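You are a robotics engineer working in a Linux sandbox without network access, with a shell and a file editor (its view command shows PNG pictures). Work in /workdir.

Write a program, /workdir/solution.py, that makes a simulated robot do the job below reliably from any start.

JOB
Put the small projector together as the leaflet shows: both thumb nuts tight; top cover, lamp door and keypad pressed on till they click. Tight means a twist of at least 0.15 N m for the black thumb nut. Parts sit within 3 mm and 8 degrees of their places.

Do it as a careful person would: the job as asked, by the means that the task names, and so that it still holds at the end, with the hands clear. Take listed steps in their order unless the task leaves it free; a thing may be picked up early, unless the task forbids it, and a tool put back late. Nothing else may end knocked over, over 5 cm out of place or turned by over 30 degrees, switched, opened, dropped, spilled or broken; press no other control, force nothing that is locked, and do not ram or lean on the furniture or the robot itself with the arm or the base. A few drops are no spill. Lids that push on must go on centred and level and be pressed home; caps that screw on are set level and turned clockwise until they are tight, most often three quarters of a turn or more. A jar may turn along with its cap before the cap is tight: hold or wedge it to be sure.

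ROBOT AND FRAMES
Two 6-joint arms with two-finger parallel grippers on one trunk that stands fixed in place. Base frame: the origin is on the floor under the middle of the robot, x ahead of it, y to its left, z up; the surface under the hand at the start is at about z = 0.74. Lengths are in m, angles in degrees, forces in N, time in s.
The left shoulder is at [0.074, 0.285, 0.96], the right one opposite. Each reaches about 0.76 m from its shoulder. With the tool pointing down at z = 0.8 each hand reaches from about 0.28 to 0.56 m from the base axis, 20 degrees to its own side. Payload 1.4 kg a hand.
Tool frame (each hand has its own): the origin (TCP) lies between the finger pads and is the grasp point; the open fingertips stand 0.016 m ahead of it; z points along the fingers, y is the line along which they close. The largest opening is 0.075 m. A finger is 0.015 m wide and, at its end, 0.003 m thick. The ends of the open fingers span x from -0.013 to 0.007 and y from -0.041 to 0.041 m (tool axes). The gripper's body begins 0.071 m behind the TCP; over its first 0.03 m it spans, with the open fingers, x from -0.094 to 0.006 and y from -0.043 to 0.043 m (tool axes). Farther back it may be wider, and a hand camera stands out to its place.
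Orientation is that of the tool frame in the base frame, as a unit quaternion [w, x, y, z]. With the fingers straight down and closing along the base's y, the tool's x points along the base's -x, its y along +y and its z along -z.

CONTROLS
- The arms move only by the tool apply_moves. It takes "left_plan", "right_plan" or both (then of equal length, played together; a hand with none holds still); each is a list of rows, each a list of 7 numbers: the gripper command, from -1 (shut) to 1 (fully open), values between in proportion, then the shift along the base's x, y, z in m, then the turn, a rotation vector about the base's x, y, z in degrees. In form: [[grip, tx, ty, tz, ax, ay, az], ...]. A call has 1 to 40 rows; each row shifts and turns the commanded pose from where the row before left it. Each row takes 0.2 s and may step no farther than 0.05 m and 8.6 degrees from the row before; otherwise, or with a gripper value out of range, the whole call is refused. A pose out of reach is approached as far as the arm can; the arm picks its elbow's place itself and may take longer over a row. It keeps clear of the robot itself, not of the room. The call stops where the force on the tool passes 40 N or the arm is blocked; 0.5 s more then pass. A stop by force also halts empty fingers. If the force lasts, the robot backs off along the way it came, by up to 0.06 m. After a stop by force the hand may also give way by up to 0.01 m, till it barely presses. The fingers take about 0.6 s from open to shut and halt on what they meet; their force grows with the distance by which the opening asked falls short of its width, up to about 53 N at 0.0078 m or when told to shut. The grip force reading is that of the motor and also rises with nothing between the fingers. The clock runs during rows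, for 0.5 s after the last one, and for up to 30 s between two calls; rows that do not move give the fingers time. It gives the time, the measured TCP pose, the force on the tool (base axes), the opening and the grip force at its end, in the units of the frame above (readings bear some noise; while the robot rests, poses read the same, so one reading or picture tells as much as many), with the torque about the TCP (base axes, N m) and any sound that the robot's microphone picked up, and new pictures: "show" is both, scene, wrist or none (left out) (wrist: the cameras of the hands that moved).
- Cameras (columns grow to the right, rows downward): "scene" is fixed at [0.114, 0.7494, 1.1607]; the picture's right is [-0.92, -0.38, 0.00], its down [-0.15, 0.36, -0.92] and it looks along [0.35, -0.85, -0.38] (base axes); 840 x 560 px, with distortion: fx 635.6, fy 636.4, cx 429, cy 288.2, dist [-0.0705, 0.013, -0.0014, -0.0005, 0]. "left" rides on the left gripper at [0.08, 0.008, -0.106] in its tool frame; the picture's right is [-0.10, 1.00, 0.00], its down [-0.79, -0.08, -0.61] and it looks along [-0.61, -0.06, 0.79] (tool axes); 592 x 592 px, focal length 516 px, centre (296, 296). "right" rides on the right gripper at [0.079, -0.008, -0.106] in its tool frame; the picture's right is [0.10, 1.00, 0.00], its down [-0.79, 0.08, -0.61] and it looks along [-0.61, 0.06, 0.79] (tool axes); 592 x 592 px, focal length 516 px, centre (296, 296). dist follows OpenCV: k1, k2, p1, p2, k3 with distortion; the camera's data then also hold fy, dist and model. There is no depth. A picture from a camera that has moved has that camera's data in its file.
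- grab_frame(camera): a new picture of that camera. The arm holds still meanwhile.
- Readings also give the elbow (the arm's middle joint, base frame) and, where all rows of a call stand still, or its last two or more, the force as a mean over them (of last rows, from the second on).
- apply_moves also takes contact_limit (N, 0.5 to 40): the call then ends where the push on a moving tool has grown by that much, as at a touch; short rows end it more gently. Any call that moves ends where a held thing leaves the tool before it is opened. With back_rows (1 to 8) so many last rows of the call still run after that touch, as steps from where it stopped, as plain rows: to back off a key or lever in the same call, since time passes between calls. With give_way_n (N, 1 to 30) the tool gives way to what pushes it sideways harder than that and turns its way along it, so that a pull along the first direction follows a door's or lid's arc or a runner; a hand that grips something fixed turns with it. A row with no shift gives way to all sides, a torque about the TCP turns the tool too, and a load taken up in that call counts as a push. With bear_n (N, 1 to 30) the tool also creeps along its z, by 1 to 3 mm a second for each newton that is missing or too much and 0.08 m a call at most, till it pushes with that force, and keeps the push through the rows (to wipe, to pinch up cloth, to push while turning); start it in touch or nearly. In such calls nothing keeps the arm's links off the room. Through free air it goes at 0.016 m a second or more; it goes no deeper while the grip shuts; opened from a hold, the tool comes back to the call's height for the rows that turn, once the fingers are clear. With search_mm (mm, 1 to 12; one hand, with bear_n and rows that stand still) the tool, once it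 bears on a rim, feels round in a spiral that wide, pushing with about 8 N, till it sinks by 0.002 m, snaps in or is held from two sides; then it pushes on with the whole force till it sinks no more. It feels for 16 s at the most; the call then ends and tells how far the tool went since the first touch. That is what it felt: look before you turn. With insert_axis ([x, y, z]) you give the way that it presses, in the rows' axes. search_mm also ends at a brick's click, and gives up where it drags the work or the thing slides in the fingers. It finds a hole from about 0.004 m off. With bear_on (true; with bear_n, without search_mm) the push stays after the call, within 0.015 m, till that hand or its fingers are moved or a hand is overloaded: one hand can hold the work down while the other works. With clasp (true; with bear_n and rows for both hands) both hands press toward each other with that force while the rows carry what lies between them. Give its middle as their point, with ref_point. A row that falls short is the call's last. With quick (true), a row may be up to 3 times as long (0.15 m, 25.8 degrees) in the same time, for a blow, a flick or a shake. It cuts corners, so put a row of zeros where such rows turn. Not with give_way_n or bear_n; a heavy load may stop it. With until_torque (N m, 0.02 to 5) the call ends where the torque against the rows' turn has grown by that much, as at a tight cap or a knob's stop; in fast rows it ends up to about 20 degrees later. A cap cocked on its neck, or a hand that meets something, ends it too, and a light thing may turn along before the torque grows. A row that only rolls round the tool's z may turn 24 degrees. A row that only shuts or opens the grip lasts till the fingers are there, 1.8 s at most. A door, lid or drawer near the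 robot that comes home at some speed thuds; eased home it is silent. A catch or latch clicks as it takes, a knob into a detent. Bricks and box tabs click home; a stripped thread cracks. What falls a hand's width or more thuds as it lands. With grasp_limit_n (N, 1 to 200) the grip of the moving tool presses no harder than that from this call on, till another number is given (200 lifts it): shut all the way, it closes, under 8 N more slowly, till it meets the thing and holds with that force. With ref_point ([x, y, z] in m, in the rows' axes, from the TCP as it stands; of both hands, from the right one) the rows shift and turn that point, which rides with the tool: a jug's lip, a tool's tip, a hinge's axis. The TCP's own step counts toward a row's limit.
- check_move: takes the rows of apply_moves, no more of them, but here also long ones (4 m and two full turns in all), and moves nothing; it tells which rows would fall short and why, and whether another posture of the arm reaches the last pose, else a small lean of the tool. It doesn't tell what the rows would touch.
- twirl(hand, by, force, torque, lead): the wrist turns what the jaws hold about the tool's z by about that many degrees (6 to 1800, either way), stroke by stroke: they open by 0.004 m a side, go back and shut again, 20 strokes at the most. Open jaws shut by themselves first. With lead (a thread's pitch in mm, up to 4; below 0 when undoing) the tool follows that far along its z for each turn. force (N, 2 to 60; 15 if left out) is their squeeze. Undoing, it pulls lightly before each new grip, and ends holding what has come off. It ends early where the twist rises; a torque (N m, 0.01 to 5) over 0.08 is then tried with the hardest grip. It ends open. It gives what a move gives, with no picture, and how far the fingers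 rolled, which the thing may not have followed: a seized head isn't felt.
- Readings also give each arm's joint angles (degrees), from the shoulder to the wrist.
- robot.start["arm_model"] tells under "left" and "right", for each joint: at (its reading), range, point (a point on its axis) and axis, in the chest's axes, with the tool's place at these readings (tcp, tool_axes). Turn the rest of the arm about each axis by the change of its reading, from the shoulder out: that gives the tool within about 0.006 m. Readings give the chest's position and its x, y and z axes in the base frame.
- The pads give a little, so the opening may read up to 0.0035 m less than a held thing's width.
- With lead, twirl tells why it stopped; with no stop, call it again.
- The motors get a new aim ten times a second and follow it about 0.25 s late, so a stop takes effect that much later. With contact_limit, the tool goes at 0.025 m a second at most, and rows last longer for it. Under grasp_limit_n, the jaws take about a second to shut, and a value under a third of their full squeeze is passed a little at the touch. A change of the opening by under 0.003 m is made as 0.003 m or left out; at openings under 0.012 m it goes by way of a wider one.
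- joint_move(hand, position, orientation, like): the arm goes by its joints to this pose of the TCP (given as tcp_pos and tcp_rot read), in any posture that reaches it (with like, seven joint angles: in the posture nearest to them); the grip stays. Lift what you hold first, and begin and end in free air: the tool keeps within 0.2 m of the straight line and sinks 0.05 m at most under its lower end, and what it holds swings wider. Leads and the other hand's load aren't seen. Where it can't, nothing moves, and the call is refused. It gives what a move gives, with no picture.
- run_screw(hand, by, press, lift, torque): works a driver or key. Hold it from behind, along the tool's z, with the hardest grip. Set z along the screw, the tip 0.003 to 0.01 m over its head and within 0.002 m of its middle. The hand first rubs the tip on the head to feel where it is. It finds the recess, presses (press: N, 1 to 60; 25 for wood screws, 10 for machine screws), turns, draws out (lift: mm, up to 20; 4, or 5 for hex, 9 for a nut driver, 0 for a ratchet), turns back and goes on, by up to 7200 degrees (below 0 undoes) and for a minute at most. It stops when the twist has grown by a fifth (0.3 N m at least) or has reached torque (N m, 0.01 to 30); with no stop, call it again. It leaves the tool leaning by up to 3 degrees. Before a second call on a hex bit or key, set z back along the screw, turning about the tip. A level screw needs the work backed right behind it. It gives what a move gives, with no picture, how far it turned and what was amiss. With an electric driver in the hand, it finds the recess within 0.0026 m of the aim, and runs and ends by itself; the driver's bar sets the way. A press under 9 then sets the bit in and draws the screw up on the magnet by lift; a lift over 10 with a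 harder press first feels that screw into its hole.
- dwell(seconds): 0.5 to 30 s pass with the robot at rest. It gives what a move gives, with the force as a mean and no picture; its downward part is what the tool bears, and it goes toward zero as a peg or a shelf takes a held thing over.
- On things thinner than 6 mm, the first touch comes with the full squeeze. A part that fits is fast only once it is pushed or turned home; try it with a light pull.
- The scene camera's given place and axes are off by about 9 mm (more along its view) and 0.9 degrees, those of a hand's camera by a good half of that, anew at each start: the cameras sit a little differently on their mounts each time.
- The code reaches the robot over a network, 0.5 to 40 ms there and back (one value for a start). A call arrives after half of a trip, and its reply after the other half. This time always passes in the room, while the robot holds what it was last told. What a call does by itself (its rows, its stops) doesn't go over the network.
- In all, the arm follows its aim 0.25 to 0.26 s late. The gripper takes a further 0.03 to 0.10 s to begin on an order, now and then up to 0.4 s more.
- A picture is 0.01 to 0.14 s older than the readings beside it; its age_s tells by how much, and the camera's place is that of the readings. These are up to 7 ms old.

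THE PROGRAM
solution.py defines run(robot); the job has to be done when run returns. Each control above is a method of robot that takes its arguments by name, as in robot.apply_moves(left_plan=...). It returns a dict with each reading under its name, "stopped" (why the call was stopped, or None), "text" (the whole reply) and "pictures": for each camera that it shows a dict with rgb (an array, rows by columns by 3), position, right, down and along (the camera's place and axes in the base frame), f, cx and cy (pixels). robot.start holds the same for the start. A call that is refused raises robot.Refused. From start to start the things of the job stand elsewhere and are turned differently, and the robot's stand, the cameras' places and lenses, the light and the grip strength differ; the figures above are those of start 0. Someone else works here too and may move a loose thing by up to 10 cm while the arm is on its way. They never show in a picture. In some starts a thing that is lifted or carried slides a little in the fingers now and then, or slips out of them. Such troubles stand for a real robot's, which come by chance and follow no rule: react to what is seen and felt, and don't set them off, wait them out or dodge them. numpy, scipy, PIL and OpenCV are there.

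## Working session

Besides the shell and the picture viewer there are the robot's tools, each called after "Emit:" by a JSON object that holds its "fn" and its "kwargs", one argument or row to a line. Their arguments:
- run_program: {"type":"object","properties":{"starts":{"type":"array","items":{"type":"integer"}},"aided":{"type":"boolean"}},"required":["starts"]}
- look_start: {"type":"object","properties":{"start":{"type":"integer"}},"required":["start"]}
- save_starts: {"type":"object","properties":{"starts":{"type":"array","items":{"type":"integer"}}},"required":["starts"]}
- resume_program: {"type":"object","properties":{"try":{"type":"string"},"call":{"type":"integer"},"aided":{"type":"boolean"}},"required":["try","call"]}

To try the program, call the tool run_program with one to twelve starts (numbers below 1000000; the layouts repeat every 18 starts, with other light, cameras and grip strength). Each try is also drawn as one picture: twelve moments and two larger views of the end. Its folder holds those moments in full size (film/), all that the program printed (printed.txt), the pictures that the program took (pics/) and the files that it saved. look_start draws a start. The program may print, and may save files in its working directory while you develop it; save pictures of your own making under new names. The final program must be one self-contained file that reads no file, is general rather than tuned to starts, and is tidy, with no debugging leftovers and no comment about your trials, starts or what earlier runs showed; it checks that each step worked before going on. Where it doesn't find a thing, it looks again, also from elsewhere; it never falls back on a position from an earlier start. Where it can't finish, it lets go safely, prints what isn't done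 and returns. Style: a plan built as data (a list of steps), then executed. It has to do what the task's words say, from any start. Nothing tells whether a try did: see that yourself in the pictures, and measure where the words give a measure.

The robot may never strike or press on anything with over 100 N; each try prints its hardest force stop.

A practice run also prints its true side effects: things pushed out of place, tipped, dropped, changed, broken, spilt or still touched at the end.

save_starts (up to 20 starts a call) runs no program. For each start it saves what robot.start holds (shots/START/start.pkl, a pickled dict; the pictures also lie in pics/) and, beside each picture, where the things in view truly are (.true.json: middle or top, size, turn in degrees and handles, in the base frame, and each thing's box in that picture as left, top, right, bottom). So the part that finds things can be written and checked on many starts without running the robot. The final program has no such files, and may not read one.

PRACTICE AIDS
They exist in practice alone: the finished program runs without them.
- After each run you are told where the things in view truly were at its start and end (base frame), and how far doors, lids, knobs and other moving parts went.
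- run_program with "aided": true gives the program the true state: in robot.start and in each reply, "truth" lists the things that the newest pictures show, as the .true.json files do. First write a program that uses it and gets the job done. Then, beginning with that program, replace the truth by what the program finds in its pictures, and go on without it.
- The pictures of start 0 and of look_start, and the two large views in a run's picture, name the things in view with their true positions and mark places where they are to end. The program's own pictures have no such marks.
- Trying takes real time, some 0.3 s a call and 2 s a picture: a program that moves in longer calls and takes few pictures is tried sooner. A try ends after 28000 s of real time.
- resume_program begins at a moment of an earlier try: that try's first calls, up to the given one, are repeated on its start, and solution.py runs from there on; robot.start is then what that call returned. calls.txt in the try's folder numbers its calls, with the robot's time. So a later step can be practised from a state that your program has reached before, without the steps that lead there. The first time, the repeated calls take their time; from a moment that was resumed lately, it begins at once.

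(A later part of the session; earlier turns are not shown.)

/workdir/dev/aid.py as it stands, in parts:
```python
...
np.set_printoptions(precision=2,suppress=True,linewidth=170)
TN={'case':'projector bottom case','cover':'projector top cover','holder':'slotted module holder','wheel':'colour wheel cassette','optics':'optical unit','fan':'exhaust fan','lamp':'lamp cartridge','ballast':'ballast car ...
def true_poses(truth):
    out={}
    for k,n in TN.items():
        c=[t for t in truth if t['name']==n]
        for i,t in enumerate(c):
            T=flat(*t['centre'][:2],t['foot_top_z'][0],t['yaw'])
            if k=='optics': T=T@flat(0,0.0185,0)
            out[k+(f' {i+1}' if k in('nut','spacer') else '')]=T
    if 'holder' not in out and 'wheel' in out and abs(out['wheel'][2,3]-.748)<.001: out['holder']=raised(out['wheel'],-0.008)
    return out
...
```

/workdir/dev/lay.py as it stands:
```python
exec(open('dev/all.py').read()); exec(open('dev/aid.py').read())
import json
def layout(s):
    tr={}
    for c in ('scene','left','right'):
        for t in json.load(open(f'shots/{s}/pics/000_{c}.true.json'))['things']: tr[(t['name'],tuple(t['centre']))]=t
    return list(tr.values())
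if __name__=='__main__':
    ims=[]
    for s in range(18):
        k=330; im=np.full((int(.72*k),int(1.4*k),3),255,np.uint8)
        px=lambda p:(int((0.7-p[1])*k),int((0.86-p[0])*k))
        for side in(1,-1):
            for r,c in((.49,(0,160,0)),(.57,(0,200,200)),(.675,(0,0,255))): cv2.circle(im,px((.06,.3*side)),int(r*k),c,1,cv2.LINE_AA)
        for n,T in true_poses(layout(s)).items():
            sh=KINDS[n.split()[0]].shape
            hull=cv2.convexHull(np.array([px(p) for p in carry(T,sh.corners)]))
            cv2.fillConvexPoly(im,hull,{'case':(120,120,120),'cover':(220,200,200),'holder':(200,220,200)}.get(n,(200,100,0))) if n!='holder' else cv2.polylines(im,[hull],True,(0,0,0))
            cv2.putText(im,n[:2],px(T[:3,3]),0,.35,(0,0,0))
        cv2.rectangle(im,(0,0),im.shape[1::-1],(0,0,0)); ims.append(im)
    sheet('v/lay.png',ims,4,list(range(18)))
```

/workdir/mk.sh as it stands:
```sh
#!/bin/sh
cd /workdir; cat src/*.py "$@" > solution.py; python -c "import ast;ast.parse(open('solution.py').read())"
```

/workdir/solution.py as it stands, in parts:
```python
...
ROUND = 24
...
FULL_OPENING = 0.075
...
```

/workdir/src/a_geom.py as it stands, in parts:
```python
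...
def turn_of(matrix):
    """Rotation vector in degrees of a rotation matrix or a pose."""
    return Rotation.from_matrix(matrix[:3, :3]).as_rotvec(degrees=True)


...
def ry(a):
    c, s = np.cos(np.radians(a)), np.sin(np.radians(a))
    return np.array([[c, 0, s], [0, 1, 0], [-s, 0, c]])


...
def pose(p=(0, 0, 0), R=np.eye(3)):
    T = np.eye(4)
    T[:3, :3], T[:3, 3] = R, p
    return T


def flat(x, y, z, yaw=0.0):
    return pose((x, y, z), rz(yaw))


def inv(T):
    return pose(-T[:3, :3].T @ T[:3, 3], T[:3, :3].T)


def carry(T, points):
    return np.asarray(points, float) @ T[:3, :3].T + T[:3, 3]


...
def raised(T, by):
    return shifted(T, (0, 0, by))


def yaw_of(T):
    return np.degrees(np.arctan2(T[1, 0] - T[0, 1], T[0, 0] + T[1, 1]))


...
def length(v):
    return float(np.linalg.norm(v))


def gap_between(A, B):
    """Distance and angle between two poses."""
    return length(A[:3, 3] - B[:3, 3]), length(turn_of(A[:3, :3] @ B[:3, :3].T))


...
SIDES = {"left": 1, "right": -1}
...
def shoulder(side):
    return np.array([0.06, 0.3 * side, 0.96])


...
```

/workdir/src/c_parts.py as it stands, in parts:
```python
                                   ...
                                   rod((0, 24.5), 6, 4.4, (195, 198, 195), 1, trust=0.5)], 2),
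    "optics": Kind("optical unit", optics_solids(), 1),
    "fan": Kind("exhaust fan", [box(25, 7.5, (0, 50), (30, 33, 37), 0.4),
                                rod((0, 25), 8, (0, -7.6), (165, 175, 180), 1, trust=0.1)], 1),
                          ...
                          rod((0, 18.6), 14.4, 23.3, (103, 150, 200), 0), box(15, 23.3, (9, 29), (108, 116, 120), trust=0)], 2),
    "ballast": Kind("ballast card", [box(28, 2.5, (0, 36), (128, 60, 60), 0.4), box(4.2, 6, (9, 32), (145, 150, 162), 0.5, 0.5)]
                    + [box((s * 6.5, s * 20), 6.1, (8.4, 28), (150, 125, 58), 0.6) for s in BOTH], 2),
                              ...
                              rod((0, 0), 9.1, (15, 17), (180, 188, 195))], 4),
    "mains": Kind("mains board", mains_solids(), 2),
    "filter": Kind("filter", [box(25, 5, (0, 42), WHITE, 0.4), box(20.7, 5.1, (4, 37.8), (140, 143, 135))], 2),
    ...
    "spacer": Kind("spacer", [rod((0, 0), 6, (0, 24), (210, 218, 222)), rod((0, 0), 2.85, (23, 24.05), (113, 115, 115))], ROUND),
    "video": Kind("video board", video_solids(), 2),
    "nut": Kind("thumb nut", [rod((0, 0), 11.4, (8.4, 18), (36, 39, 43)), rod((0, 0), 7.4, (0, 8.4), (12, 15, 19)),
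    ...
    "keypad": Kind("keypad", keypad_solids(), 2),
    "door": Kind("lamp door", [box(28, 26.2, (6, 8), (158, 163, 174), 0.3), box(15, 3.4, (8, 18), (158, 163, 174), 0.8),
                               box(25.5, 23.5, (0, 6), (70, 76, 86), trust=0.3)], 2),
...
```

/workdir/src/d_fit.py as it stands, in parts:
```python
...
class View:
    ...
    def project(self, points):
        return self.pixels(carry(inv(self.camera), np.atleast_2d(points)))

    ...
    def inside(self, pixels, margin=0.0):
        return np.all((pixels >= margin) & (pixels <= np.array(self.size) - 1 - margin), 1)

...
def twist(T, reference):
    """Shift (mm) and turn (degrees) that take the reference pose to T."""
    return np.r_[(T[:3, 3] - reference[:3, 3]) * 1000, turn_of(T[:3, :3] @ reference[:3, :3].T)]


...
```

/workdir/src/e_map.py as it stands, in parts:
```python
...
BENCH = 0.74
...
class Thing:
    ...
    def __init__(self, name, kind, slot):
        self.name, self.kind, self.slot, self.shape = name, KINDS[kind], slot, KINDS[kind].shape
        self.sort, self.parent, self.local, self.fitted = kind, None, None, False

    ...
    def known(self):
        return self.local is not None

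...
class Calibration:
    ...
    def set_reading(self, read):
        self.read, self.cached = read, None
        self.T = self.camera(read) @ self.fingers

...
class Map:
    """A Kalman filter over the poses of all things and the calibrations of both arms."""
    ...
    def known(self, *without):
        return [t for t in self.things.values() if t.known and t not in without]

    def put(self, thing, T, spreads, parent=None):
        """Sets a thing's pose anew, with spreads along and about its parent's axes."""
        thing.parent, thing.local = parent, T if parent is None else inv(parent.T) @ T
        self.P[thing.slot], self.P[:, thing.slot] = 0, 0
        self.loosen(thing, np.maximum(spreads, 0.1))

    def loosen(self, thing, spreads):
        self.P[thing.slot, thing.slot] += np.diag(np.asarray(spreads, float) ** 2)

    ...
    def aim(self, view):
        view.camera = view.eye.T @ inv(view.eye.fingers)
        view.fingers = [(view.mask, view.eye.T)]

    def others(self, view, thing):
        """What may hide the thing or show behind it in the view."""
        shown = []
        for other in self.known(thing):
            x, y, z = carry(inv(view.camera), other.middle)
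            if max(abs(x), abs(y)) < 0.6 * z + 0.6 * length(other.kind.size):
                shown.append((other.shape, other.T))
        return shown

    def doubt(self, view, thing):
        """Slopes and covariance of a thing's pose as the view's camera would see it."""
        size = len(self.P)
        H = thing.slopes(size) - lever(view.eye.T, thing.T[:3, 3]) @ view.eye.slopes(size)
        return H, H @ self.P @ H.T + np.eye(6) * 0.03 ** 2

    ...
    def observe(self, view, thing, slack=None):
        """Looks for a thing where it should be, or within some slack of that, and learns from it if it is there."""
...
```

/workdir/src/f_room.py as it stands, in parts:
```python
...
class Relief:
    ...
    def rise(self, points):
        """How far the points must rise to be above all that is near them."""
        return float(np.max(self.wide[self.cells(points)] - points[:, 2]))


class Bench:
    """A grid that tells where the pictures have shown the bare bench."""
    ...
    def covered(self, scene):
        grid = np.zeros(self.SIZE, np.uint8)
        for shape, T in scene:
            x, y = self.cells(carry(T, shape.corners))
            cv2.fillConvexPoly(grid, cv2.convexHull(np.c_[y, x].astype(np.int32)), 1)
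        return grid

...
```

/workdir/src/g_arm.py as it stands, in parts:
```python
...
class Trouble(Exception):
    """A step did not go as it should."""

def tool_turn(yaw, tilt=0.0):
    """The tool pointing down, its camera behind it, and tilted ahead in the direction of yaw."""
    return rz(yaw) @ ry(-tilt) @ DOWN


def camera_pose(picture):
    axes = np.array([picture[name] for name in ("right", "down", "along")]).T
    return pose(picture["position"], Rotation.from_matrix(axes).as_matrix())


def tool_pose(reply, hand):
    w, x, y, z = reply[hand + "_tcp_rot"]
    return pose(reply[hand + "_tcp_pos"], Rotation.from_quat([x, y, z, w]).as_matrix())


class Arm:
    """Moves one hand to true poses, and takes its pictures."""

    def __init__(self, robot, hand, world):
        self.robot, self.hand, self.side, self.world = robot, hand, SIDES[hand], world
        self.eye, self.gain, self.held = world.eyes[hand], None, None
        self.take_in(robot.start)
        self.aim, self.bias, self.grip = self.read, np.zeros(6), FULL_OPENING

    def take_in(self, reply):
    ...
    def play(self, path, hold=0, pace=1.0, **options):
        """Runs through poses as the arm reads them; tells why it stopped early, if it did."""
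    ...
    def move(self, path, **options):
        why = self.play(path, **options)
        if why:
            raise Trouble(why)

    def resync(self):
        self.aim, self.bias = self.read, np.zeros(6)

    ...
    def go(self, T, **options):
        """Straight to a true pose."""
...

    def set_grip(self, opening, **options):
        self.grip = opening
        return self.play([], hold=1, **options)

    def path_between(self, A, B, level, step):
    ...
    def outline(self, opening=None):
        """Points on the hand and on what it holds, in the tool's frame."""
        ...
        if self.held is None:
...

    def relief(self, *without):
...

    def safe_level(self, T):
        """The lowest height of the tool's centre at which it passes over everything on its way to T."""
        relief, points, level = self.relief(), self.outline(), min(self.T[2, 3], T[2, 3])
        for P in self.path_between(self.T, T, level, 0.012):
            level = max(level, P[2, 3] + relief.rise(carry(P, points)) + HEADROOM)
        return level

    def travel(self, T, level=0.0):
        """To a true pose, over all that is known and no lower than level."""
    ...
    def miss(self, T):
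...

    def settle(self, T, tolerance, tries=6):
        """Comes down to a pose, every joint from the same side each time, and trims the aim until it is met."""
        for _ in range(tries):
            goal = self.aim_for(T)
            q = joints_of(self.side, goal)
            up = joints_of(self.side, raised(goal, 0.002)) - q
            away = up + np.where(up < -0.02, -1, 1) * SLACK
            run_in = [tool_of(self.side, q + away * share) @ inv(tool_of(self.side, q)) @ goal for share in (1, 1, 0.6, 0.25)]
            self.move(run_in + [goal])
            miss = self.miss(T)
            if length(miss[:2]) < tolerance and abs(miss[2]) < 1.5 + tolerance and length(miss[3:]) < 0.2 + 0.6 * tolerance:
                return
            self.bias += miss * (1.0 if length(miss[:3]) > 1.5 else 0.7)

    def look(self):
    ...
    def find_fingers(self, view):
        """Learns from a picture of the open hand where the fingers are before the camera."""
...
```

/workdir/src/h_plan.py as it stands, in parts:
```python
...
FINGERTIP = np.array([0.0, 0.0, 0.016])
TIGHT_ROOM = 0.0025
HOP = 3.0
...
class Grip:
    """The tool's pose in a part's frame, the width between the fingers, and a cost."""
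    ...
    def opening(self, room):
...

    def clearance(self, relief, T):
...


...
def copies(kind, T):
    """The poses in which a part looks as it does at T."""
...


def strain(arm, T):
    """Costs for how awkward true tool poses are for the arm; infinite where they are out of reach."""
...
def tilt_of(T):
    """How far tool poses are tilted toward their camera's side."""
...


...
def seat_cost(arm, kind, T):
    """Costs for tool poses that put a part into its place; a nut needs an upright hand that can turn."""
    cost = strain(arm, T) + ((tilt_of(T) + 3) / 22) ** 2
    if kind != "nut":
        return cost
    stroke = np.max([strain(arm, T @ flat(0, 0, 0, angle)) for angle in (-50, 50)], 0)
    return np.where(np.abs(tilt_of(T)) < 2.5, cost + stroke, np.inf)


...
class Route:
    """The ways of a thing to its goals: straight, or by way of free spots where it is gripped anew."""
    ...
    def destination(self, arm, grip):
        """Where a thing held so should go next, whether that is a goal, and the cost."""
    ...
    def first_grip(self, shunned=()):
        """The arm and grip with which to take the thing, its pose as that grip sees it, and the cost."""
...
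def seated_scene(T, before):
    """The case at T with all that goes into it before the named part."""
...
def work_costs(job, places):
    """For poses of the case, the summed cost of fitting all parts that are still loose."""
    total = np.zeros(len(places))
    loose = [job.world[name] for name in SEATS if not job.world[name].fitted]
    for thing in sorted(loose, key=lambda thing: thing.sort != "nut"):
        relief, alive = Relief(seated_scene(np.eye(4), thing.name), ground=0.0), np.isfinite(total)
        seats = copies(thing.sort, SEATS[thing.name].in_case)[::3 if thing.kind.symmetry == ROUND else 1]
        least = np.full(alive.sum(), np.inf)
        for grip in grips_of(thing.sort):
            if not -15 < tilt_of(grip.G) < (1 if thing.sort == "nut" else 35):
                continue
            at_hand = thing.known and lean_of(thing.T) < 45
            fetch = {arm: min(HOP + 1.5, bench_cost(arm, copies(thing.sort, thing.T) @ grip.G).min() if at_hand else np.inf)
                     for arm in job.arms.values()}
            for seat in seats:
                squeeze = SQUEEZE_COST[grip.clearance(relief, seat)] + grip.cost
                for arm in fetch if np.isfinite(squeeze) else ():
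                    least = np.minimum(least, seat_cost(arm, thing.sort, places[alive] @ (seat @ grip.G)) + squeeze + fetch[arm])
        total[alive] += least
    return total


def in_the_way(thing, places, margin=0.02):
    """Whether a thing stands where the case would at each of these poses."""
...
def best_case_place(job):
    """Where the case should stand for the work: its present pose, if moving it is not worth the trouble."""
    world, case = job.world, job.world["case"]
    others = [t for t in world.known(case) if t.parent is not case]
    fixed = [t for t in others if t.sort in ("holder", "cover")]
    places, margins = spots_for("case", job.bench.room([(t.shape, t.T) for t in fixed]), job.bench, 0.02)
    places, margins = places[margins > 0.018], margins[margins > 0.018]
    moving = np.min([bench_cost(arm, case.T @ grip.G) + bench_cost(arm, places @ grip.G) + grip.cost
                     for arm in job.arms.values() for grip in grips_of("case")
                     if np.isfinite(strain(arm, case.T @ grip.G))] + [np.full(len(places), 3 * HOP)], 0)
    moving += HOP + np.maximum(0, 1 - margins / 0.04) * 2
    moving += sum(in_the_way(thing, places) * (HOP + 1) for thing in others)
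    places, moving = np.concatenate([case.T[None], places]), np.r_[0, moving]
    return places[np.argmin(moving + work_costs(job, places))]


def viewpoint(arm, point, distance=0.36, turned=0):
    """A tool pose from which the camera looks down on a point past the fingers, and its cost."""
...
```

```bash
cd /workdir && python dev/dry.py $(seq 0 17) | sed 's/spacer /sp/g; s/-0/0/g; s/ | /|/g'
```

```text
== 0 case [ 0.42 0.07] -96 -> [ 0.42 0.08] 90 1.7s
   case r-10(0.5)|wheel r-10(0.7)|optics r0(1.6)|fan r25(4.2) r0|lamp r0(0.2)|blower r10(1.7)|ballast r-10(0.6)|mains r0(0.0)|filter r10(2.1)|speaker r0(0.4)|sp1 r-20(1.2)|sp2 l0(0.4)|video l10(0.5)|nut 1 r25(3.4) r0|nut 2 l0(0.3)|cover l10(0.4)|keypad r0(0.7)|door l-20(4.2) r0 3.2s
== 1 case [0.69 0.09] -107 -> [0.5  0.36] 90 0.7s
   *video l0(3.2)|*door l-10(3.9)|case FAIL|wheel l44(6.4)|optics r44(13.9) l44|fan r62(14.9) l0 l38|lamp r38(10.1) l44|blower FAIL|ballast FAIL|mains FAIL|filter l44(6.5)|speaker l56(17.3)|sp1 FAIL|sp2 FAIL|video FAIL|nut 1 FAIL|nut 2 FAIL|cover l56(13.4) l38|keypad FAIL|door l38(5.6) 7.1s
== 2 case [ 0.55 0.1 ] -90 -> [ 0.46 0.06] 90 0.8s
   *video l0(4.0)|*sp1 r0(3.2)|*nut 1 r0(3.3)|case r-10(1.3)|wheel r10(0.5)|optics r56(9.4) r18|fan r0(0.0)|lamp r10(0.4)|blower r32(4.3) r0|ballast r56(6.4) r0|mains r18(1.0)|filter r25(2.5)|speaker r10(1.0)|sp1 r0(0.2)|sp2 r18(1.9)|video l18(1.0)|nut 1 r0(0.0)|nut 2 l0(1.3)|cover l32(5.8) l10|keypad l10(1.5)|door l0(4.6) r-20 3.1s
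== 3 case [ 0.57 0.09] -89 -> [ 0.48 0.1 ] 135 0.9s
   *sp2 r0(3.4)|case r-20(1.3)|wheel r-10(0.1)|optics r44(5.9) r0|fan r-10(1.9)|lamp r0(1.2)|blower r32(4.6)|ballast r0(0.5)|mains FAIL|filter r0(0.0)|speaker r-10(0.3)|sp1 r0(0.2)|sp2 r0(0.4)|video l25(2.2)|nut 1 r50(4.9) r0|nut 2 r0(0.0)|cover l38(7.4) l10|keypad r10(2.0)|door l0(4.0) r-20 3.1s
== 4 case [ 0.56 0.09] 90 -> [ 0.48 0.1 ] 105 0.8s
   *optics r0(4.7)|*sp2 r0(3.5)|case r10(0.2)|wheel r0(0.1)|optics r0(1.6)|fan r18(1.3)|lamp r18(1.6)|blower r38(4.6) r0|ballast r10(0.9)|mains FAIL|filter r-10(0.3)|speaker r0(0.4)|sp1 r50(5.8) r0|sp2 r0(0.5)|video l25(2.0)|nut 1 l0(3.8) r0|nut 2 r0(2.3)|cover l32(6.4) l18|keypad r0(0.6)|door l0(4.2) r-10 3.0s
== 5 case [0.55 0.  ] -90 -> [ 0.44 0.52] 90 0.8s
   *ballast r10(3.8)|case r25(0.6)|wheel r0(0.2)|optics r62(9.8) r0|fan r18(1.4)|lamp r32(4.2)|blower r25(2.8)|ballast r0(0.5)|mains r0(0.0)|filter r0(0.0)|speaker r50(5.8) r-10|sp1 r-10(0.3)|sp2 l0(3.4) r0|video l10(3.1) r0|nut 1 r0(0.0)|nut 2 l0(3.0) r0|cover l25(4.2) r0|keypad r18(2.6)|door l0(4.1) r18 3.2s
== 6 case [0.41 0.02] -90 -> [0.4 0. ] 75 1.0s
   case l-20(0.4)|wheel r10(0.4)|optics r32(6.1) r10|fan r40(6.6) r0|lamp r25(1.8)|blower r0(0.4)|ballast r0(0.5)|mains r18(1.3)|filter r25(1.9)|speaker r18(1.4)|sp1 r0(0.2)|sp2 r25(2.2)|video l32(3.4)|nut 1 r0(0.0)|nut 2 l0(0.0)|cover l0(3.5) l0|keypad l0(0.4)|door l-10(0.7) 3.0s
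== 7 case [0.62 0.02] 172 -> [ 0.46 0.54] 75 0.8s
   case r25(1.4)|wheel r0(0.1)|optics r50(8.4) r10|fan r25(3.5)|lamp r18(1.3)|blower r0(0.9)|ballast r25(2.8)|mains FAIL|filter r0(0.0)|speaker r0(0.4)|sp1 r0(0.2)|sp2 r0(0.4)|video r18(1.6)|nut 1 l0(3.2) r0|nut 2 l0(3.0) r0|cover l25(5.2) r-10|keypad l0(3.4) r0|door l0(3.7) r-10 2.8s
== 8 case [ 0.55 0.02] -90 -> [ 0.46 0.52] 90 0.7s
   *mains r-10(5.3)|case r25(0.9)|wheel r10(0.5)|optics r18(2.5)|fan r18(3.1)|lamp r18(1.2)|blower r32(4.7)|ballast r44(6.2) r0|mains r-10(0.9)|filter r0(0.0)|speaker r0(0.4)|sp1 r-10(0.9)|sp2 r0(0.4)|video l18(3.3) r0|nut 1 r0(0.2)|nut 2 l0(3.0) r0|cover l25(4.2) r0|keypad l0(3.5) r0|door l10(3.9) r-10 3.1s
== 9 case [ 0.5  0.17] 166 -> [ 0.48 0.18] 105 1.2s
   case r0(0.1)|wheel r0(0.0)|optics r0(1.5)|fan r-10(0.1)|lamp r18(1.8)|blower r0(0.9)|ballast r0(0.5)|mains r-10(0.7)|filter r0(0.0)|speaker r0(0.4)|sp1 r0(0.2)|sp2 r0(0.4)|video r0(0.0)|nut 1 r0(1.1)|nut 2 r0(1.0)|cover l0(5.4) r-10|keypad r0(0.4)|door l0(3.0) r0 2.4s
== 10 case [ 0.45 0.05] -90 -> [ 0.44 0.08] 120 1.2s
   *optics r0(4.6)|case r-10(0.7)|wheel r0(0.1)|optics r0(1.5)|fan r0(0.0)|lamp r18(1.0)|blower r0(0.4)|ballast r0(0.5)|mains r0(0.0)|filter r0(0.0)|speaker r18(1.2)|sp1 r-10(0.3)|sp2 l0(1.0)|video r32(4.8)|nut 1 r0(0.0)|nut 2 l0(1.0)|cover l18(1.0)|keypad r10(1.1)|door l-20(3.6) r0 2.6s
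== 11 case [ 0.61 0.15] -160 -> [ 0.46 0.1 ] 105 0.8s
   *sp2 r0(3.6)|case r25(1.5)|wheel r0(0.0)|optics r56(8.7) r0|fan r0(0.0)|lamp r32(3.4)|blower r32(4.3)|ballast r0(0.5)|mains r38(5.0)|filter r-10(0.1)|speaker r0(0.6)|sp1 r0(0.2)|sp2 r0(0.6)|video r18(1.0)|nut 1 l0(3.2) r0|nut 2 l0(3.2) r0|cover l38(5.7) l18|keypad l18(2.6)|door l0(3.5) r0 3.1s
== 12 case [ 0.52 0.07] 0 -> [ 0.38 0.12] 90 1.1s
   *lamp r0(3.2)|*sp2 l0(3.4)|case r10(0.2)|wheel r0(0.0)|optics r0(1.5)|fan r44(5.0) r0|lamp r0(0.2)|blower r0(0.5)|ballast r0(0.5)|mains r38(5.0) r0|filter r0(0.0)|speaker r0(0.4)|sp1 r-10(0.4)|sp2 l0(0.4)|video l10(0.7)|nut 1 r0(0.0)|nut 2 r0(0.0)|cover l10(0.4)|keypad l10(1.1)|door l0(3.0) r0 2.9s
== 13 case [ 0.59 0.06] 92 -> [ 0.42 0.06] 90 0.9sTraceback (most recent call last):
  File "/workdir/dev/dry.py", line 33, in <module>
    if in_the_way(t,T): out.append('*'+t.name+move(j,t,copies(t.sort,T@SEATS[t.name].in_case),lambda a,P:seat_cost(a,t.sort,P),seated_scene(T,t.name)))
                                                                       ~~~~~^^^^^^^^
KeyError: 'holder'
```

```bash
cd /workdir && python - <<'E'
s=open('src/h_plan.py').read()
s=s.replace("((tilt_of(T) + 3) / 22) ** 2","((tilt_of(T) + 3) / 17) ** 2")
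s=s.replace('''        total[alive] += least
''','''        total[alive] += np.minimum(least, 25)
        total[total > total.min() + 60] = np.inf
''')
s=s.replace('''+ [np.full(len(places), 3 * HOP)], 0)''','''+ [np.full(len(places), np.inf)], 0)''')
s=s.replace('''    moving += sum(in_the_way(thing, places) * (HOP + 1) for thing in others)
    places, moving = np.concatenate([case.T[None], places]), np.r_[0, moving]
''','''    moving += sum(in_the_way(thing, places) * (HOP + 1) for thing in others if thing not in fixed)
    places, moving = np.concatenate([case.T[None], places[np.isfinite(moving)]]), np.r_[0, moving[np.isfinite(moving)]]
''')
open('src/h_plan.py','w').write(s)
s=open('src/g_arm.py').read()
s=s.replace('''    def set_grip(self, opening, **options):
        self.grip = opening
        return self.play([], hold=1, **options)
''','''    def set_grip(self, opening, **options):
        self.grip = opening
        self.move([], hold=1, **options)
''')
s=s.replace('''    def settle(self''','''    def descend(self, T, pace=0.2):
        """Straight down to a pose, making up for what friction holds back."""
        self.go(T, pace=pace)
        lag = self.miss(T)[2]
        if lag < -1.2:
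            self.bias[2] += max(lag, -5.0)
            self.go(T, pace=pace)

    def settle(self''')
s=s.replace('''    def safe_level(self''','''    def above(self, T, opening=None, spare=0.006):
        """The pose T, raised until the hand and its load are above all that is near."""
        return raised(T, max(0.0, self.relief().rise(carry(T, self.outline(opening))) + spare))

    def safe_level(self''')
open('src/g_arm.py','w').write(s)
E
cat > src/j_job.py <<'E'


# ---------------------------------------------------------------- the job

SQUEEZE = {"case": 50, "cover": 50}
ON_BENCH = np.array([1, 1, 0.2, 0.2, 0.2, 1])
NUDGED = np.array([5, 5, 0, 0, 0, 6])
IN_HAND = np.array([0.6, 0.3, 0.6, 0.4, 0.8, 0.4])
SLID = np.array([5, 0.5, 5, 2, 9, 2])
LET_GO = np.array([1.2, 1.2, 2, 2, 2, 1.5])
SEATED = np.array([0.3, 0.3, 0.3, 0.3, 0.3, 0.6])


class Job:
    """The robot at its bench: what it knows, and what it can do."""

    def __init__(self, robot):
        start = robot.start
        self.world = Map({hand: inv(tool_pose(start, hand)) @ camera_pose(start["pictures"][hand]) for hand in SIDES})
        self.arms = {hand: Arm(robot, hand, self.world) for hand in SIDES}
        self.robot, self.bench, self.working, self.shunned = robot, Bench(), None, []

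    # ---- looking

    def park(self, arm):
        arm.travel(pose((0.3, 0.55 * arm.side, 0.96), tool_turn(40 * arm.side)), 0.93)

    def use(self, arm):
        """Gives the room over the bench to one arm."""
        if self.working not in (None, arm):
            self.park(self.working)
        self.working = arm

    def see(self, arm, *wanted):
        """Takes a picture and learns from all that it shows; tells whether the wanted things are in it."""
        view, fits = arm.look(), {}
        for thing in sorted(self.world.in_sight(view), key=lambda t: (t is not arm.held, -length(t.kind.size))):
            if thing is arm.held:
                self.world.loosen(thing, IN_HAND)
            fits[thing] = self.world.observe(view, thing)
            if not fits[thing].good and (thing in wanted or thing is arm.held):
                fits[thing] = self.world.observe(view, thing, SLID if thing is arm.held else NUDGED)
        self.view, self.fits = view, fits
        return all(thing in fits and fits[thing].good for thing in wanted)

    def look_at(self, point, distance=0.36, turned=0):
        """Brings a free hand's camera over a point; returns that arm, or None if neither gets there."""
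        options = [(*viewpoint(arm, point, distance, turned), arm) for arm in self.arms.values() if arm.held is None]
        T, cost, arm = min(options, key=lambda option: option[1] + 0.7 * (option[2] is not self.working)
                           + 3 * length(point - shoulder(option[2].side)))
        if np.isfinite(cost):
            self.use(arm)
            arm.travel(T, min(T[2, 3], 0.88))
            return arm

    # ---- handling

    def pick(self, arm, thing, grip, start):
        """Takes a thing, whose pose the grip sees as start, and lifts it."""
        self.use(arm)
        self.world.put_turned(thing, start)
        goal = lambda: thing.T @ grip.G
        arm.grip = FULL_OPENING
        arm.travel(arm.above(goal(), FULL_OPENING, 0.016))
        self.world.loosen(thing, ON_BENCH * (1, 1, 0, 0, 0, 1))
        if not self.see(arm, thing):
            self.shunned.append(goal())
            raise Lost(thing)
        spare = grip.clearance(arm.relief(thing), thing.T)
        if not spare or not np.isfinite(strain(arm, goal())):
            raise Trouble(f"no room to grip the {thing.kind.title}")
        arm.grip = grip.opening(max(TIGHT_ROOM, (TIGHT_ROOM + spare) / 2))
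        reach = carry(thing.T, thing.shape.corners)[:, 2].max() - carry(goal(), FINGERTIP)[2]
        arm.settle(raised(goal(), min(reach, 0.016) + 0.008), 1.0, 4)
        arm.descend(goal())
        arm.set_grip(0.0, grasp_limit_n=SQUEEZE.get(thing.sort, 30))
        if abs(arm.opening - grip.width + 0.0008) > min(0.004, grip.width * 0.6):
            self.shunned.append(goal())
            raise Trouble(f"the fingers missed the {thing.kind.title}")
        moved = inv(arm.T) @ thing.T @ grip.G
        between = pose((moved[0, 3], 0, moved[2, 3]), ry(turn_of(moved)[1]))
        self.world.put(thing, arm.T @ between @ inv(grip.G), (1.2, 0.5, 1.2, 0.6, 0.8, 0.6), arm.eye)
        arm.held, thing.fitted = thing, False
        arm.go(arm.above(arm.T, spare=0.012 + 0.016 * (thing.sort in SQUEEZE)), pace=0.4)

    def check_hold(self, arm):
        if arm.opening < 0.0012:
            raise Trouble(f"the {arm.held.kind.title} has slipped out")

    def let_go(self, arm, T, spreads, host=None):
        """Opens as far as there is room, rises, and looks at the thing, which is taken to be at T."""
        thing, grip = arm.held, Grip(inv(arm.held.local), arm.opening + 0.0005)
        spare = grip.clearance(arm.relief(), T)
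        arm.set_grip(grip.opening(TIGHT_ROOM + max(0, spare - 2) / 2000))
        self.world.put(thing, T, spreads, host)
        arm.held = None
        self.withdraw(arm)
        return self.see(arm, thing)

    def withdraw(self, arm):
        """Straight up out of the work, and only then wide open."""
        arm.go(arm.above(arm.T, FULL_OPENING, 0.012), pace=0.4)
        arm.set_grip(FULL_OPENING)

    def set_down(self, arm, T):
        thing = arm.held
        goal = lambda height: raised(T, height) @ inv(thing.local)
        arm.travel(arm.above(goal(0), spare=0.02))
        self.check_hold(arm)
        self.see(arm)
        arm.settle(goal(0.012), 3.0, 3)
        arm.descend(goal(-0.0005), 0.1)
        at = thing.T
        if not self.let_go(arm, flat(*at[:2, 3], BENCH, yaw_of(at)), ON_BENCH * (2, 2, 1, 1, 1, 2)):
            raise Lost(thing)

    def feel_in(self, arm, goal, entry):
        """Lowers a held part past the rim that guides it, feeling round if it is held up; tells whether it passed."""
        depth = max(entry - 0.0075, -0.003)
        arm.go(goal(depth), pace=0.06)
        if (arm.T - goal(entry))[2, 3] > -0.0025:
            arm.play([], hold=2, bear_n=5, search_mm=3, insert_axis=[0, 0, -1])
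            arm.resync()
            if (arm.T - goal(entry))[2, 3] > -0.0025:
                return False
            arm.go(raised(arm.T, min(0.0, (goal(-0.003) - arm.T)[2, 3])), pace=0.1)
        elif depth > -0.003:
            arm.go(goal(-0.003), pace=0.1)
        return True

    def line_up(self, arm, S):
        """Brings the held part over its place; returns the tool's pose as a function of the part's height."""
        thing = arm.held
        seat = SEATS[thing.name]
        host, case = self.world[seat.host], self.world["case"]
        goal = lambda height: raised(host.T @ S, height) @ inv(thing.local)
        arm.travel(arm.above(goal(seat.entry), spare=0.014))
        self.check_hold(arm)
        self.world.loosen(case, ON_BENCH * (0.5, 0.5, 0, 0, 0, 0.3))
        if not self.see(arm, host):
            raise Lost(case)
        arm.settle(goal(seat.entry + 0.006), 0.9, 3)
        self.see(arm)
        arm.settle(goal(seat.entry + 0.004), 0.35, 7)
        return goal

    def insert(self, arm, S):
        thing = arm.held
        seat = SEATS[thing.name]
        host = self.world[seat.host]
        goal = self.line_up(arm, S)
        if not self.feel_in(arm, goal, seat.entry):
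            raise Trouble(f"the {thing.kind.title} does not go in")
        self.world.loosen(self.world["case"], ON_BENCH * (1, 1, 0, 0, 0, 0.5))
        if not self.let_go(arm, host.T @ S, LET_GO, host):
            raise Lost(thing)
        if self.is_seated(thing):
            self.world.put(thing, host.T @ S, SEATED, host)
            thing.fitted = True

    def is_seated(self, thing):
        seat = SEATS[thing.name]
        middle = flat(*thing.kind.middle)
        off = min((twist(inv(self.world[seat.host].T) @ thing.T @ middle, S @ middle) for S in copies(thing.sort, seat.S)),
                  key=lambda off: abs(off[5]))
        return length(off[:2]) < 2 and off[2] < 2 and length(off[3:5]) < 3 and (abs(off[5]) < 4 or thing.kind.symmetry == ROUND)

    def recover(self):
        """After trouble: rises with what is held, or lets go of what is not, so that the work can go on."""
        arm = self.working
        thing = arm.held
        if thing is not None and (arm.opening < 0.0012 or arm.grip > 0):
            thing.local, thing.parent, arm.held, thing.last = None, None, None, thing.T
        if arm.held is not None:
            arm.go(arm.above(arm.T, spare=0.015), pace=0.3)
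            return
        if arm.grip == 0:
            arm.set_grip(max(0.0125, arm.opening + 2 * TIGHT_ROOM))
        self.withdraw(arm)

    # ---- the steps of the plan

    def hop(self, thing, goals, final, reserved=()):
        """Takes a thing up and sets it on a free spot, or holds it for a goal; returns the arm and that goal."""
        if not thing.known:
            self.find(thing)
        arm = self.working
        if arm.held is not thing:
            arm, grip, start, _ = Route(self, thing, goals(), final, reserved).first_grip(self.shunned)
            if arm is None:
                raise Trouble(f"no grip reaches the {thing.kind.title}")
            self.pick(arm, thing, grip, start)
        self.check_hold(arm)
        self.see(arm)
        T, is_goal, _ = Route(self, thing, goals(), final, reserved).destination(arm, Grip(inv(thing.local), arm.opening))
        if T is None:
            raise Trouble(f"there is no way on with the {thing.kind.title}")
        if is_goal:
            return arm, T
        self.set_down(arm, T)
        return arm, None

    def place_case(self):
        """One move toward a place of the case where the hands can work in it; tells whether it is there."""
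        case = self.world["case"]
        if self.case_goal is None:
            self.case_goal = best_case_place(self)
            if gap_between(self.case_goal, case.T)[0] < 1e-6:
                return True
        T = self.case_goal
        for thing in self.world.known(case):
            if thing.name in SEATS and thing.sort != "cover" and (thing is self.working.held or in_the_way(thing, T, 0.015)):
                self.hop(thing, lambda: copies(thing.sort, T @ SEATS[thing.name].in_case),
                         lambda arm, tools: seat_cost(arm, thing.sort, tools), seated_scene(T, thing.name))
                return False
        arm, goal = self.hop(case, lambda: T[None], bench_cost)
        if goal is not None:
            self.case_goal = None
            self.set_down(arm, goal)
        return False

    def fit(self, name):
        """One move of a part toward its place; tells whether it is there."""
        thing, seat = self.world[name], SEATS[name]
        host = self.world[seat.host]
        if not host.known:
            self.find(host)
        arm, goal = self.hop(thing, lambda: copies(thing.sort, host.T @ seat.S),
                             lambda arm, tools: seat_cost(arm, thing.sort, tools))
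        if goal is not None:
            self.insert(arm, min(copies(thing.sort, seat.S), key=lambda S: gap_between(host.T @ S, goal)[1]))
        return thing.fitted
E
python - <<'E'
s=open('/workdir/src/e_map.py').read()
s=s.replace('''    def loosen(self''','''    def put_turned(self, thing, T):
        """Gives a thing another of the poses in which it looks the same."""
        thing.local = thing.local @ inv(thing.T) @ T

    def loosen(self''')
a=s.index("    def others("); b=s.index("    def doubt(")
s=s[:a]+'''    def in_sight(self, view):
        """The things that may show in a view."""
        shown = []
        for thing in self.known():
            x, y, z = carry(inv(view.camera), thing.middle)
            if max(abs(x), abs(y)) < 0.6 * z + 0.6 * length(thing.kind.size):
                shown.append(thing)
        return shown

    def others(self, view, thing):
        return [(other.shape, other.T) for other in self.in_sight(view) if other is not thing]

'''+s[b:]
s=s.replace("self.sort, self.parent, self.local, self.fitted = kind, None, None, False","self.sort, self.parent, self.local, self.last, self.fitted = kind, None, None, None, False")
open('/workdir/src/e_map.py','w').write(s)
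s=open('/workdir/src/g_arm.py').read()
s=s.replace('''def tool_turn(''','''class Lost(Trouble):
    """A thing is not where it was taken to be."""

    def __init__(self, thing):
        super().__init__(f"the {thing.kind.title} is not where it was")
        self.thing = thing


def tool_turn(''',1)
open('/workdir/src/g_arm.py','w').write(s)
s=open('/workdir/src/j_job.py').read()
s=s.replace("self.robot, self.bench, self.working, self.shunned = robot, Bench(), None, []","self.robot, self.bench, self.working, self.shunned, self.case_goal = robot, Bench(), None, [], None")
open('/workdir/src/j_job.py','w').write(s)
E
cat > dev/trace.py <<'E'

# ======== development instrumentation
import pickle,time,traceback,os,io
np.set_printoptions(precision=1,suppress=True,linewidth=200)
DEV=dict(log=[],t=0.0,truth={},pic=0,verbose=True,t0=time.time())
def say(*a): print(f"{DEV['t']:6.1f}",*a)
def extra(o): return {k:v for k,v in o.items() if not any(k.startswith(p) for p in('left_','right_','chest','truth','pictures','text','time_s')) and 'allow a turn' not in k and v}
class Proxy:
    def __init__(s,r): s._r=r; s.start=r.start
    def __getattr__(s,n):
        f=getattr(s._r,n)
        def call(**k):
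            o=f(**k); DEV['t']=o.get('time_s',DEV['t'])
            if n=='grab_frame': DEV['truth']=o.get('truth')
            elif extra(o): say('      !',n,{a:b for a,b in k.items() if 'plan' not in a},extra(o))
            return o
        return call
def wrap_(cls,name,before=None,after=None):
    f=getattr(cls,name)
    def g(self,*a,**k):
        c=before(self,*a,**k) if before else None
        r=f(self,*a,**k)
        if after: after(self,r,c,*a,**k)
        return r
    setattr(cls,name,g)
_obs=Map.observe
def observe_(self,view,thing,slack=None):
    T=thing.T; f=_obs(self,view,thing,slack); d=twist(f.T,T)
    if f.count>=25: view.__dict__.setdefault('notes',[]).append(f"{thing.name}{'' if slack is None else '~'} {f.share:.2f}/{f.count}"+(f" s{f.surprise:.0f}" if f.surprise>8 else '')+(f" d{length(d[:3]):.1f},{length(d[3:]):.1f}")+('' if f.good else ' REJ'))
    return f
Map.observe=observe_
def snap(job,arm,view):
    DEV['log'].append(dict(t=DEV['t'],hand=arm.hand,jpg=cv2.imencode('.jpg',np.clip(view.raw,0,255).astype(np.uint8),[1,96])[1],f=view.f,centre=view.centre,cam=view.camera,tool=arm.T,opening=arm.opening,things={t.name:t.T for t in job.world.known()},truth=DEV['truth'],held=arm.held and arm.held.name))
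def after_see(job,r,c,arm,*w):
    snap(job,arm,job.view); say(f"    see#{len(DEV['log'])-1}",' | '.join(getattr(job.view,'notes',[])))
wrap_(Job,'see',after=after_see)
wrap_(Arm,'settle',before=lambda a,*x,**k:DEV['t'],after=lambda a,r,c,T,*x,**k:say('    settled',a.miss(T),'%.0fs'%(DEV['t']-c)))
wrap_(Arm,'descend',after=lambda a,r,c,T,*x,**k:say('    descended',a.miss(T)))
wrap_(Arm,'set_grip',after=lambda a,r,c,o,**k:o==0 and say('    closed %.1f'%(a.opening*1000),a.reply[a.hand+'_grasp_force']))
wrap_(Job,'pick',before=lambda j,a,t,g,s:say('  PICK',t.name,a.hand,'at',s[:2,3]*1000,'tilt %.0f w %.0f'%(tilt_of(s@g.G),g.width*1000)))
wrap_(Job,'set_down',before=lambda j,a,T:say('  SET',a.held.name,T[:2,3]*1000,round(yaw_of(T))))
wrap_(Job,'insert',before=lambda j,a,S:say('  INSERT',a.held.name))
wrap_(Job,'feel_in',after=lambda j,r,c,a,goal,e:say('    felt',r,twist(a.T,goal(0)),a.reply[a.hand+'_contact_force']))
def after_seated(j,r,c,t):
    S=min(copies(t.sort,SEATS[t.name].S),key=lambda S:gap_between(t.local,S)[1]); say('    seated' if r else '    NOT SEATED',twist(t.local,S))
wrap_(Job,'is_seated',after=after_seated)
def dump(job,path,step):
    w=job.world; name=lambda p:None if p is None else p.name if isinstance(p,Thing) else [h for h in SIDES if w.eyes[h] is p][0]
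    pickle.dump(dict(step=step,t=DEV['t'],P=w.P,bare=job.bench.bare,working=job.working and job.working.hand,
        eyes={h:(e.numbers,e.fingers,e.viewed,e.mount) for h,e in w.eyes.items()},
        things={n:(name(t.parent),{k:v for k,v in t.__dict__.items() if k not in('parent','kind','shape','slot')}) for n,t in w.things.items()},
        arms={h:(a.aim,a.bias,a.grip,a.gain,a.held and a.held.name,a.read,a.opening) for h,a in job.arms.items()}),open(path,'wb'))
def restore(robot,blob):
    d=pickle.loads(blob); job=Job.__new__(Job); st=robot.start
    fake={'pictures':{h:dict(position=[0,0,0],right=[1,0,0],down=[0,1,0],along=[0,0,1]) for h in SIDES}}
    for h in SIDES:
        R=d['arms'][h][5]; q=Rotation.from_matrix(R[:3,:3]).as_quat(); fake.update({h+'_tcp_pos':R[:3,3],h+'_tcp_rot':[q[3],*q[:3]],h+'_opening':d['arms'][h][6]})
    robot.start=fake; Job.__init__(job,robot); w=job.world; w.P=d['P']; job.bench.bare=d['bare']; job.working=job.arms.get(d['working']); DEV['t']=d['t']
    for h,v in d['eyes'].items(): e=w.eyes[h]; e.numbers,e.fingers,e.viewed,e.mount=v; e.set_reading(job.arms[h].read)
    for n,(p,v) in d['things'].items(): w[n].__dict__.update(v); w[n].parent=None if p is None else w.eyes[p] if p in SIDES else w[p]
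    for h,v in d['arms'].items(): a=job.arms[h]; a.aim,a.bias,a.grip,a.gain=v[:4]; a.held=v[4] and w[v[4]]
    return job,d['step']
def finish():
    pickle.dump(DEV['log'],open('log.pkl','wb')); print('real %.0f s, cpu %.0f s'%(time.time()-DEV['t0'],time.process_time()))
E
cat > dev/aided.py <<'E'
TN={'case':'projector bottom case','cover':'projector top cover','holder':'slotted module holder','wheel':'colour wheel cassette','optics':'optical unit','fan':'exhaust fan','lamp':'lamp cartridge','ballast':'ballast card','blower':'lamp blower','mains':'mains board','filter':'pleated filter','speaker':'small loudspeaker','spacer':'board spacer','video':'video board','nut':'black thumb nut','keypad':'keypad','door':'lamp door'}
def true_pose(k,t):
    T=flat(*t['centre'][:2],t['foot_top_z'][0],t['yaw'])
    return T@flat(0,0.0185,0) if k=='optics' else T
def detect_truth(job):
    w=job.world
    for t in DEV['truth'] or []:
        k=[k for k,n in TN.items() if n==t['name']]
        if not k: continue
        k=k[0]; T=true_pose(k,t); mine=[x for x in w.things.values() if x.sort==k]
        if any(x.known and (len(mine)==1 or gap_between(x.T,T)[0]<.015) for x in mine): continue
        x=[x for x in mine if not x.known]
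        if x: w.put(x[0],T,np.array([1,1,.2,.1,.1,.7])); say('   truth',x[0].name,t['centre'],t['size'],t['yaw'],t['tilt'],t['foot_top_z'])
def mark_bench(job,view):
    g=job.bench.points.reshape(-1,2); px=view.project(np.c_[g,np.full(len(g),BENCH)]); ok=view.inside(px,2)&(carry(inv(view.camera),np.c_[g,np.full(len(g),BENCH)])[:,2]>.05)
    r,gr,b=view.rgb[px[ok,1].astype(int),px[ok,0].astype(int)].T
    job.bench.bare.reshape(-1)[np.flatnonzero(ok)[(gr>60)&(r<.87*gr)&(r>.5*gr)&(b>1.15*gr)&(b<1.6*gr)]]=1
def survey(job):
    for h in('left','right'):
        a=job.arms[h]; job.park(a)
    for h in('left','right'):
        a=job.arms[h]; v=a.look(); s,a.eye.fingers=a.find_fingers(v); job.world.aim(v); detect_truth(job)
    job.robot.grab_frame(camera='scene'); detect_truth(job)
    for side in(1,-1):
        for x,y in((.3,.5),(.5,.5),(.68,.45),(.68,.15),(.5,.15),(.32,.15)):
            a=job.look_at(np.array([x,y*side,BENCH]))
            if a: job.see(a); detect_truth(job); mark_bench(job,job.view)
    job.bench.bare|=job.bench.covered([(t.shape,t.T) for t in job.world.known()])
    say('missing',[t.name for t in job.world.things.values() if not t.known]); cv2.imwrite('bench.png',job.bench.bare[::-1,::-1]*255)
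def find_(job,thing):
    for p in (thing.last[:3,3],):
        a=job.look_at(p,.3); job.see(a); detect_truth(job)
    if not thing.known: job.robot.grab_frame(camera='scene'); detect_truth(job)
    if not thing.known: raise RuntimeError('lost '+thing.name)
Job.find=find_
def report(job):
    tr=job.robot.grab_frame(camera='scene')['truth']; c=[true_pose('case',t) for t in tr if t['name']==TN['case']]
    for t in tr:
        k=[k for k,n in TN.items() if n==t['name']]
        if c and k and gap_between(true_pose(k[0],t),c[0])[0]<.13: L=inv(c[0])@true_pose(k[0],t); print('   TRUE',k[0],L[:3,3]*1000,round(yaw_of(L)),t['tilt'],t['size'])
def steps(job,plan,first=0):
    for i,(f,*a) in list(enumerate(plan))[first:]:
        say('STEP',i,f,a); dump(job,f'state{i}.pkl',i); job.shunned=[]
        for n in range(10):
            try:
                if getattr(job,f)(*a): break
            except Trouble as e:
                say('  TROUBLE',e); job.recover()
                if isinstance(e,Lost): t=e.thing; t.last=t.T; t.local=None; t.parent=None
        else: raise RuntimeError('gave up')
    dump(job,f'state{len(plan)}.pkl',len(plan))
E
cat > dev/e8.py <<'E'
def run(robot):
    robot=Proxy(robot); job=Job(robot)
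    try:
        survey(job)
        steps(job,[('place_case',)]+[('fit',n) for n in list(SEATS)[:12]])
    except Exception: traceback.print_exc(file=__import__('sys').stdout)
    finally: report(job); finish()
E
./mk.sh dev/trace.py dev/aided.py dev/e8.py
```

```text
(no output)
```

Emit:
{"fn": "run_program", "kwargs": {
  "starts": [10],
  "aided": true
}}

```text
start 10: the program ran to its end; ended at 737 s after 461 calls; force stops 0; side effects: none; picture: runs/011_start10/film.png
truly, at the start (base frame, m): projector bottom case middle [0.445, -0.05, 0.764], turned -90.0 degrees; optical unit middle [0.444, -0.214, 0.761], turned -88.0 degrees; colour wheel cassette middle [0.331, -0.294, 0.771], turned 0.0 degrees; lamp cartridge middle [0.568, -0.22, 0.764], turned 42.0 degrees; exhaust fan middle [0.305, -0.457, 0.765], turned -8.0 degrees; lamp blower middle [0.318, -0.109, 0.748], turned -55.0 degrees; ballast card middle [0.474, -0.324, 0.758], turned 32.0 degrees; mains board middle [0.414, -0.52, 0.752], turned 99.0 degrees; small loudspeaker middle [0.563, -0.328, 0.755], turned -65.0 degrees; pleated filter middle [0.33, -0.21, 0.769], turned 0.0 degrees; video board middle [0.579, -0.006, 0.748], turned 85.0 degrees; board spacer middle [0.387, 0.088, 0.752], turned 98.0 degrees; board spacer middle [0.369, 0.167, 0.752], turned -121.0 degrees; black thumb nut middle [0.323, 0.031, 0.749], turned 172.0 degrees; black thumb nut middle [0.347, 0.307, 0.749], turned 65.0 degrees; projector top cover middle [0.542, 0.188, 0.761], turned 85.0 degrees
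truly, at the end (base frame, m): projector bottom case middle [0.441, -0.078, 0.764], turned 120.0 degrees; optical unit middle [0.464, -0.025, 0.769], turned 120.0 degrees; colour wheel cassette middle [0.469, -0.071, 0.771], turned -150.0 degrees; lamp cartridge middle [0.493, -0.101, 0.772], turned 120.0 degrees; exhaust fan middle [0.511, -0.14, 0.773], turned -150.0 degrees; lamp blower middle [0.449, -0.15, 0.756], turned 30.0 degrees; ballast card middle [0.416, -0.161, 0.766], turned 120.0 degrees; mains board middle [0.4, -0.078, 0.76], turned -60.0 degrees; small loudspeaker middle [0.365, -0.018, 0.763], turned -150.0 degrees; pleated filter middle [0.422, 0.013, 0.769], turned -151.0 degrees; video board middle [0.4, -0.078, 0.786], turned -60.0 degrees; board spacer middle [0.425, -0.123, 0.766], turned -177.0 degrees; board spacer middle [0.373, -0.033, 0.766], turned -119.0 degrees; black thumb nut middle [0.323, 0.031, 0.749], turned 172.0 degrees; black thumb nut middle [0.347, 0.307, 0.749], turned 65.0 degrees; projector top cover middle [0.542, 0.188, 0.761], turned 85.0 degrees

 674.2     see#84 video 0.75/891 d0.1,0.1
 677.4     settled [-0.4  0.9 -0.5 -0.2  0.1 -0.1] 3s
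 678.6     descended [ 0.2  1.8 -0.5 -0.1  0.2  0. ]
 681.2     see#85 video 0.85/900 d1.0,0.1
 681.2   PICK video right at [ 484.6 -421.7] tilt -0 w 23
 685.8     see#86 video 0.89/847 d2.8,0.2
 689.1     settled [-0.8  0.4 -0.5 -0.1 -0.2 -0.3] 3s
 690.7     descended [-1.   0.9 -0.3 -0.   0.1 -0.3]
 692.9     closed 43.1 27.7
 692.9   TROUBLE the fingers missed the video board
 695.9   PICK video right at [ 485.9 -420.8] tilt -10 w 23
 697.9     see#87 video 0.93/845 d1.6,0.5
 702.6     settled [-0.4 -0.3  0.6  0.2  0.2 -0.1] 5s
 704.3     descended [-1.   1.   1.7  0.3  0.3 -0.1]
 707.3     closed 23.2 27.5
 708.0     see#88 video 0.90/566 d0.8,0.5
 708.0   INSERT video
 718.1     see#89 video 0.57/565 d0.2,0.1 | case 0.61/298 d1.5,0.1 | optics 0.40/464 d0.1,0.0 REJ | lamp 0.66/93 d0.4,0.1 | ballast 0.52/31 d0.2,0.1 | filter 0.78/182 d0.1,0.1 | wheel 0.61/243 d0.1,0.1 | nut 1 0.94/87 d0.1,0.0
 721.6     settled [ 0.7  0.4  1.   0.1 -0.4  0. ] 4s
 721.6     see#90 video 0.54/562 d0.0,0.0 | case 0.62/309 s9 d1.9,0.2 | optics 0.26/359 d0.1,0.0 REJ | lamp 0.50/69 d0.1,0.0 REJ | ballast 0.41/34 d0.1,0.0 REJ | filter 0.91/145 d0.3,0.1 | wheel 0.36/182 d0.1,0.0 REJ | nut 1 0.94/35 d0.5,0.1
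 731.1     settled [-0.2  0.2 -0.3  0.1 -0.  -0.1] 10s
 733.4     felt True [ 0.6  0.1  1.2 -0.1  0.   0.1] [0.0, 0.6, 3.1]
 736.4     see#91 case 0.66/512 d0.8,0.1 | video 0.51/856 d1.1,0.5 | optics 0.40/180 d0.3,0.1 REJ | lamp 0.68/84 d0.4,0.1 | ballast 0.33/82 d0.2,0.1 REJ | filter 0.83/107 d0.2,0.1 | wheel 0.57/186 d0.1,0.1 | speaker 0.77/121 d0.3,0.2
 736.4     seated [-0.2 -0.   0.7  0.2 -0.5 -0. ]
   TRUE case [0. 0. 0.] 0 0 [0.21, 0.15, 0.048]
   TRUE optics [ 34.4 -27.9   8. ] 0 0 [0.056, 0.083, 0.043]
   TRUE wheel [ -7.9 -27.7   8. ] 90 0 [0.044, 0.008, 0.046]
   TRUE lamp [-45.9 -33.5   8. ] 0 0 [0.046, 0.046, 0.048]
   TRUE fan [-88.7 -29.6   8. ] 90 0 [0.05, 0.015, 0.05]
   TRUE blower [-66.4  29.1   8. ] -90 0 [0.046, 0.046, 0.016]
   TRUE ballast [-59.4  63.2   8. ] 0 0 [0.056, 0.012, 0.036]
   TRUE mains [20.5 35.5  8. ] -180 0 [0.08, 0.05, 0.024]
   TRUE speaker [90.  35.8  8. ] 90 0 [0.036, 0.012, 0.03]
   TRUE filter [ 88.3 -29.    8. ] 89 0 [0.05, 0.01, 0.042]
   TRUE video [20.5 35.5 38. ] -180 0 [0.12, 0.044, 0.016]
   TRUE spacer [-31.   36.4  14. ] 63 0 [0.012, 0.012, 0.024]
   TRUE spacer [73.  36.4 14. ] 121 0 [0.012, 0.012, 0.024]
real 616 s, cpu 31 s
```

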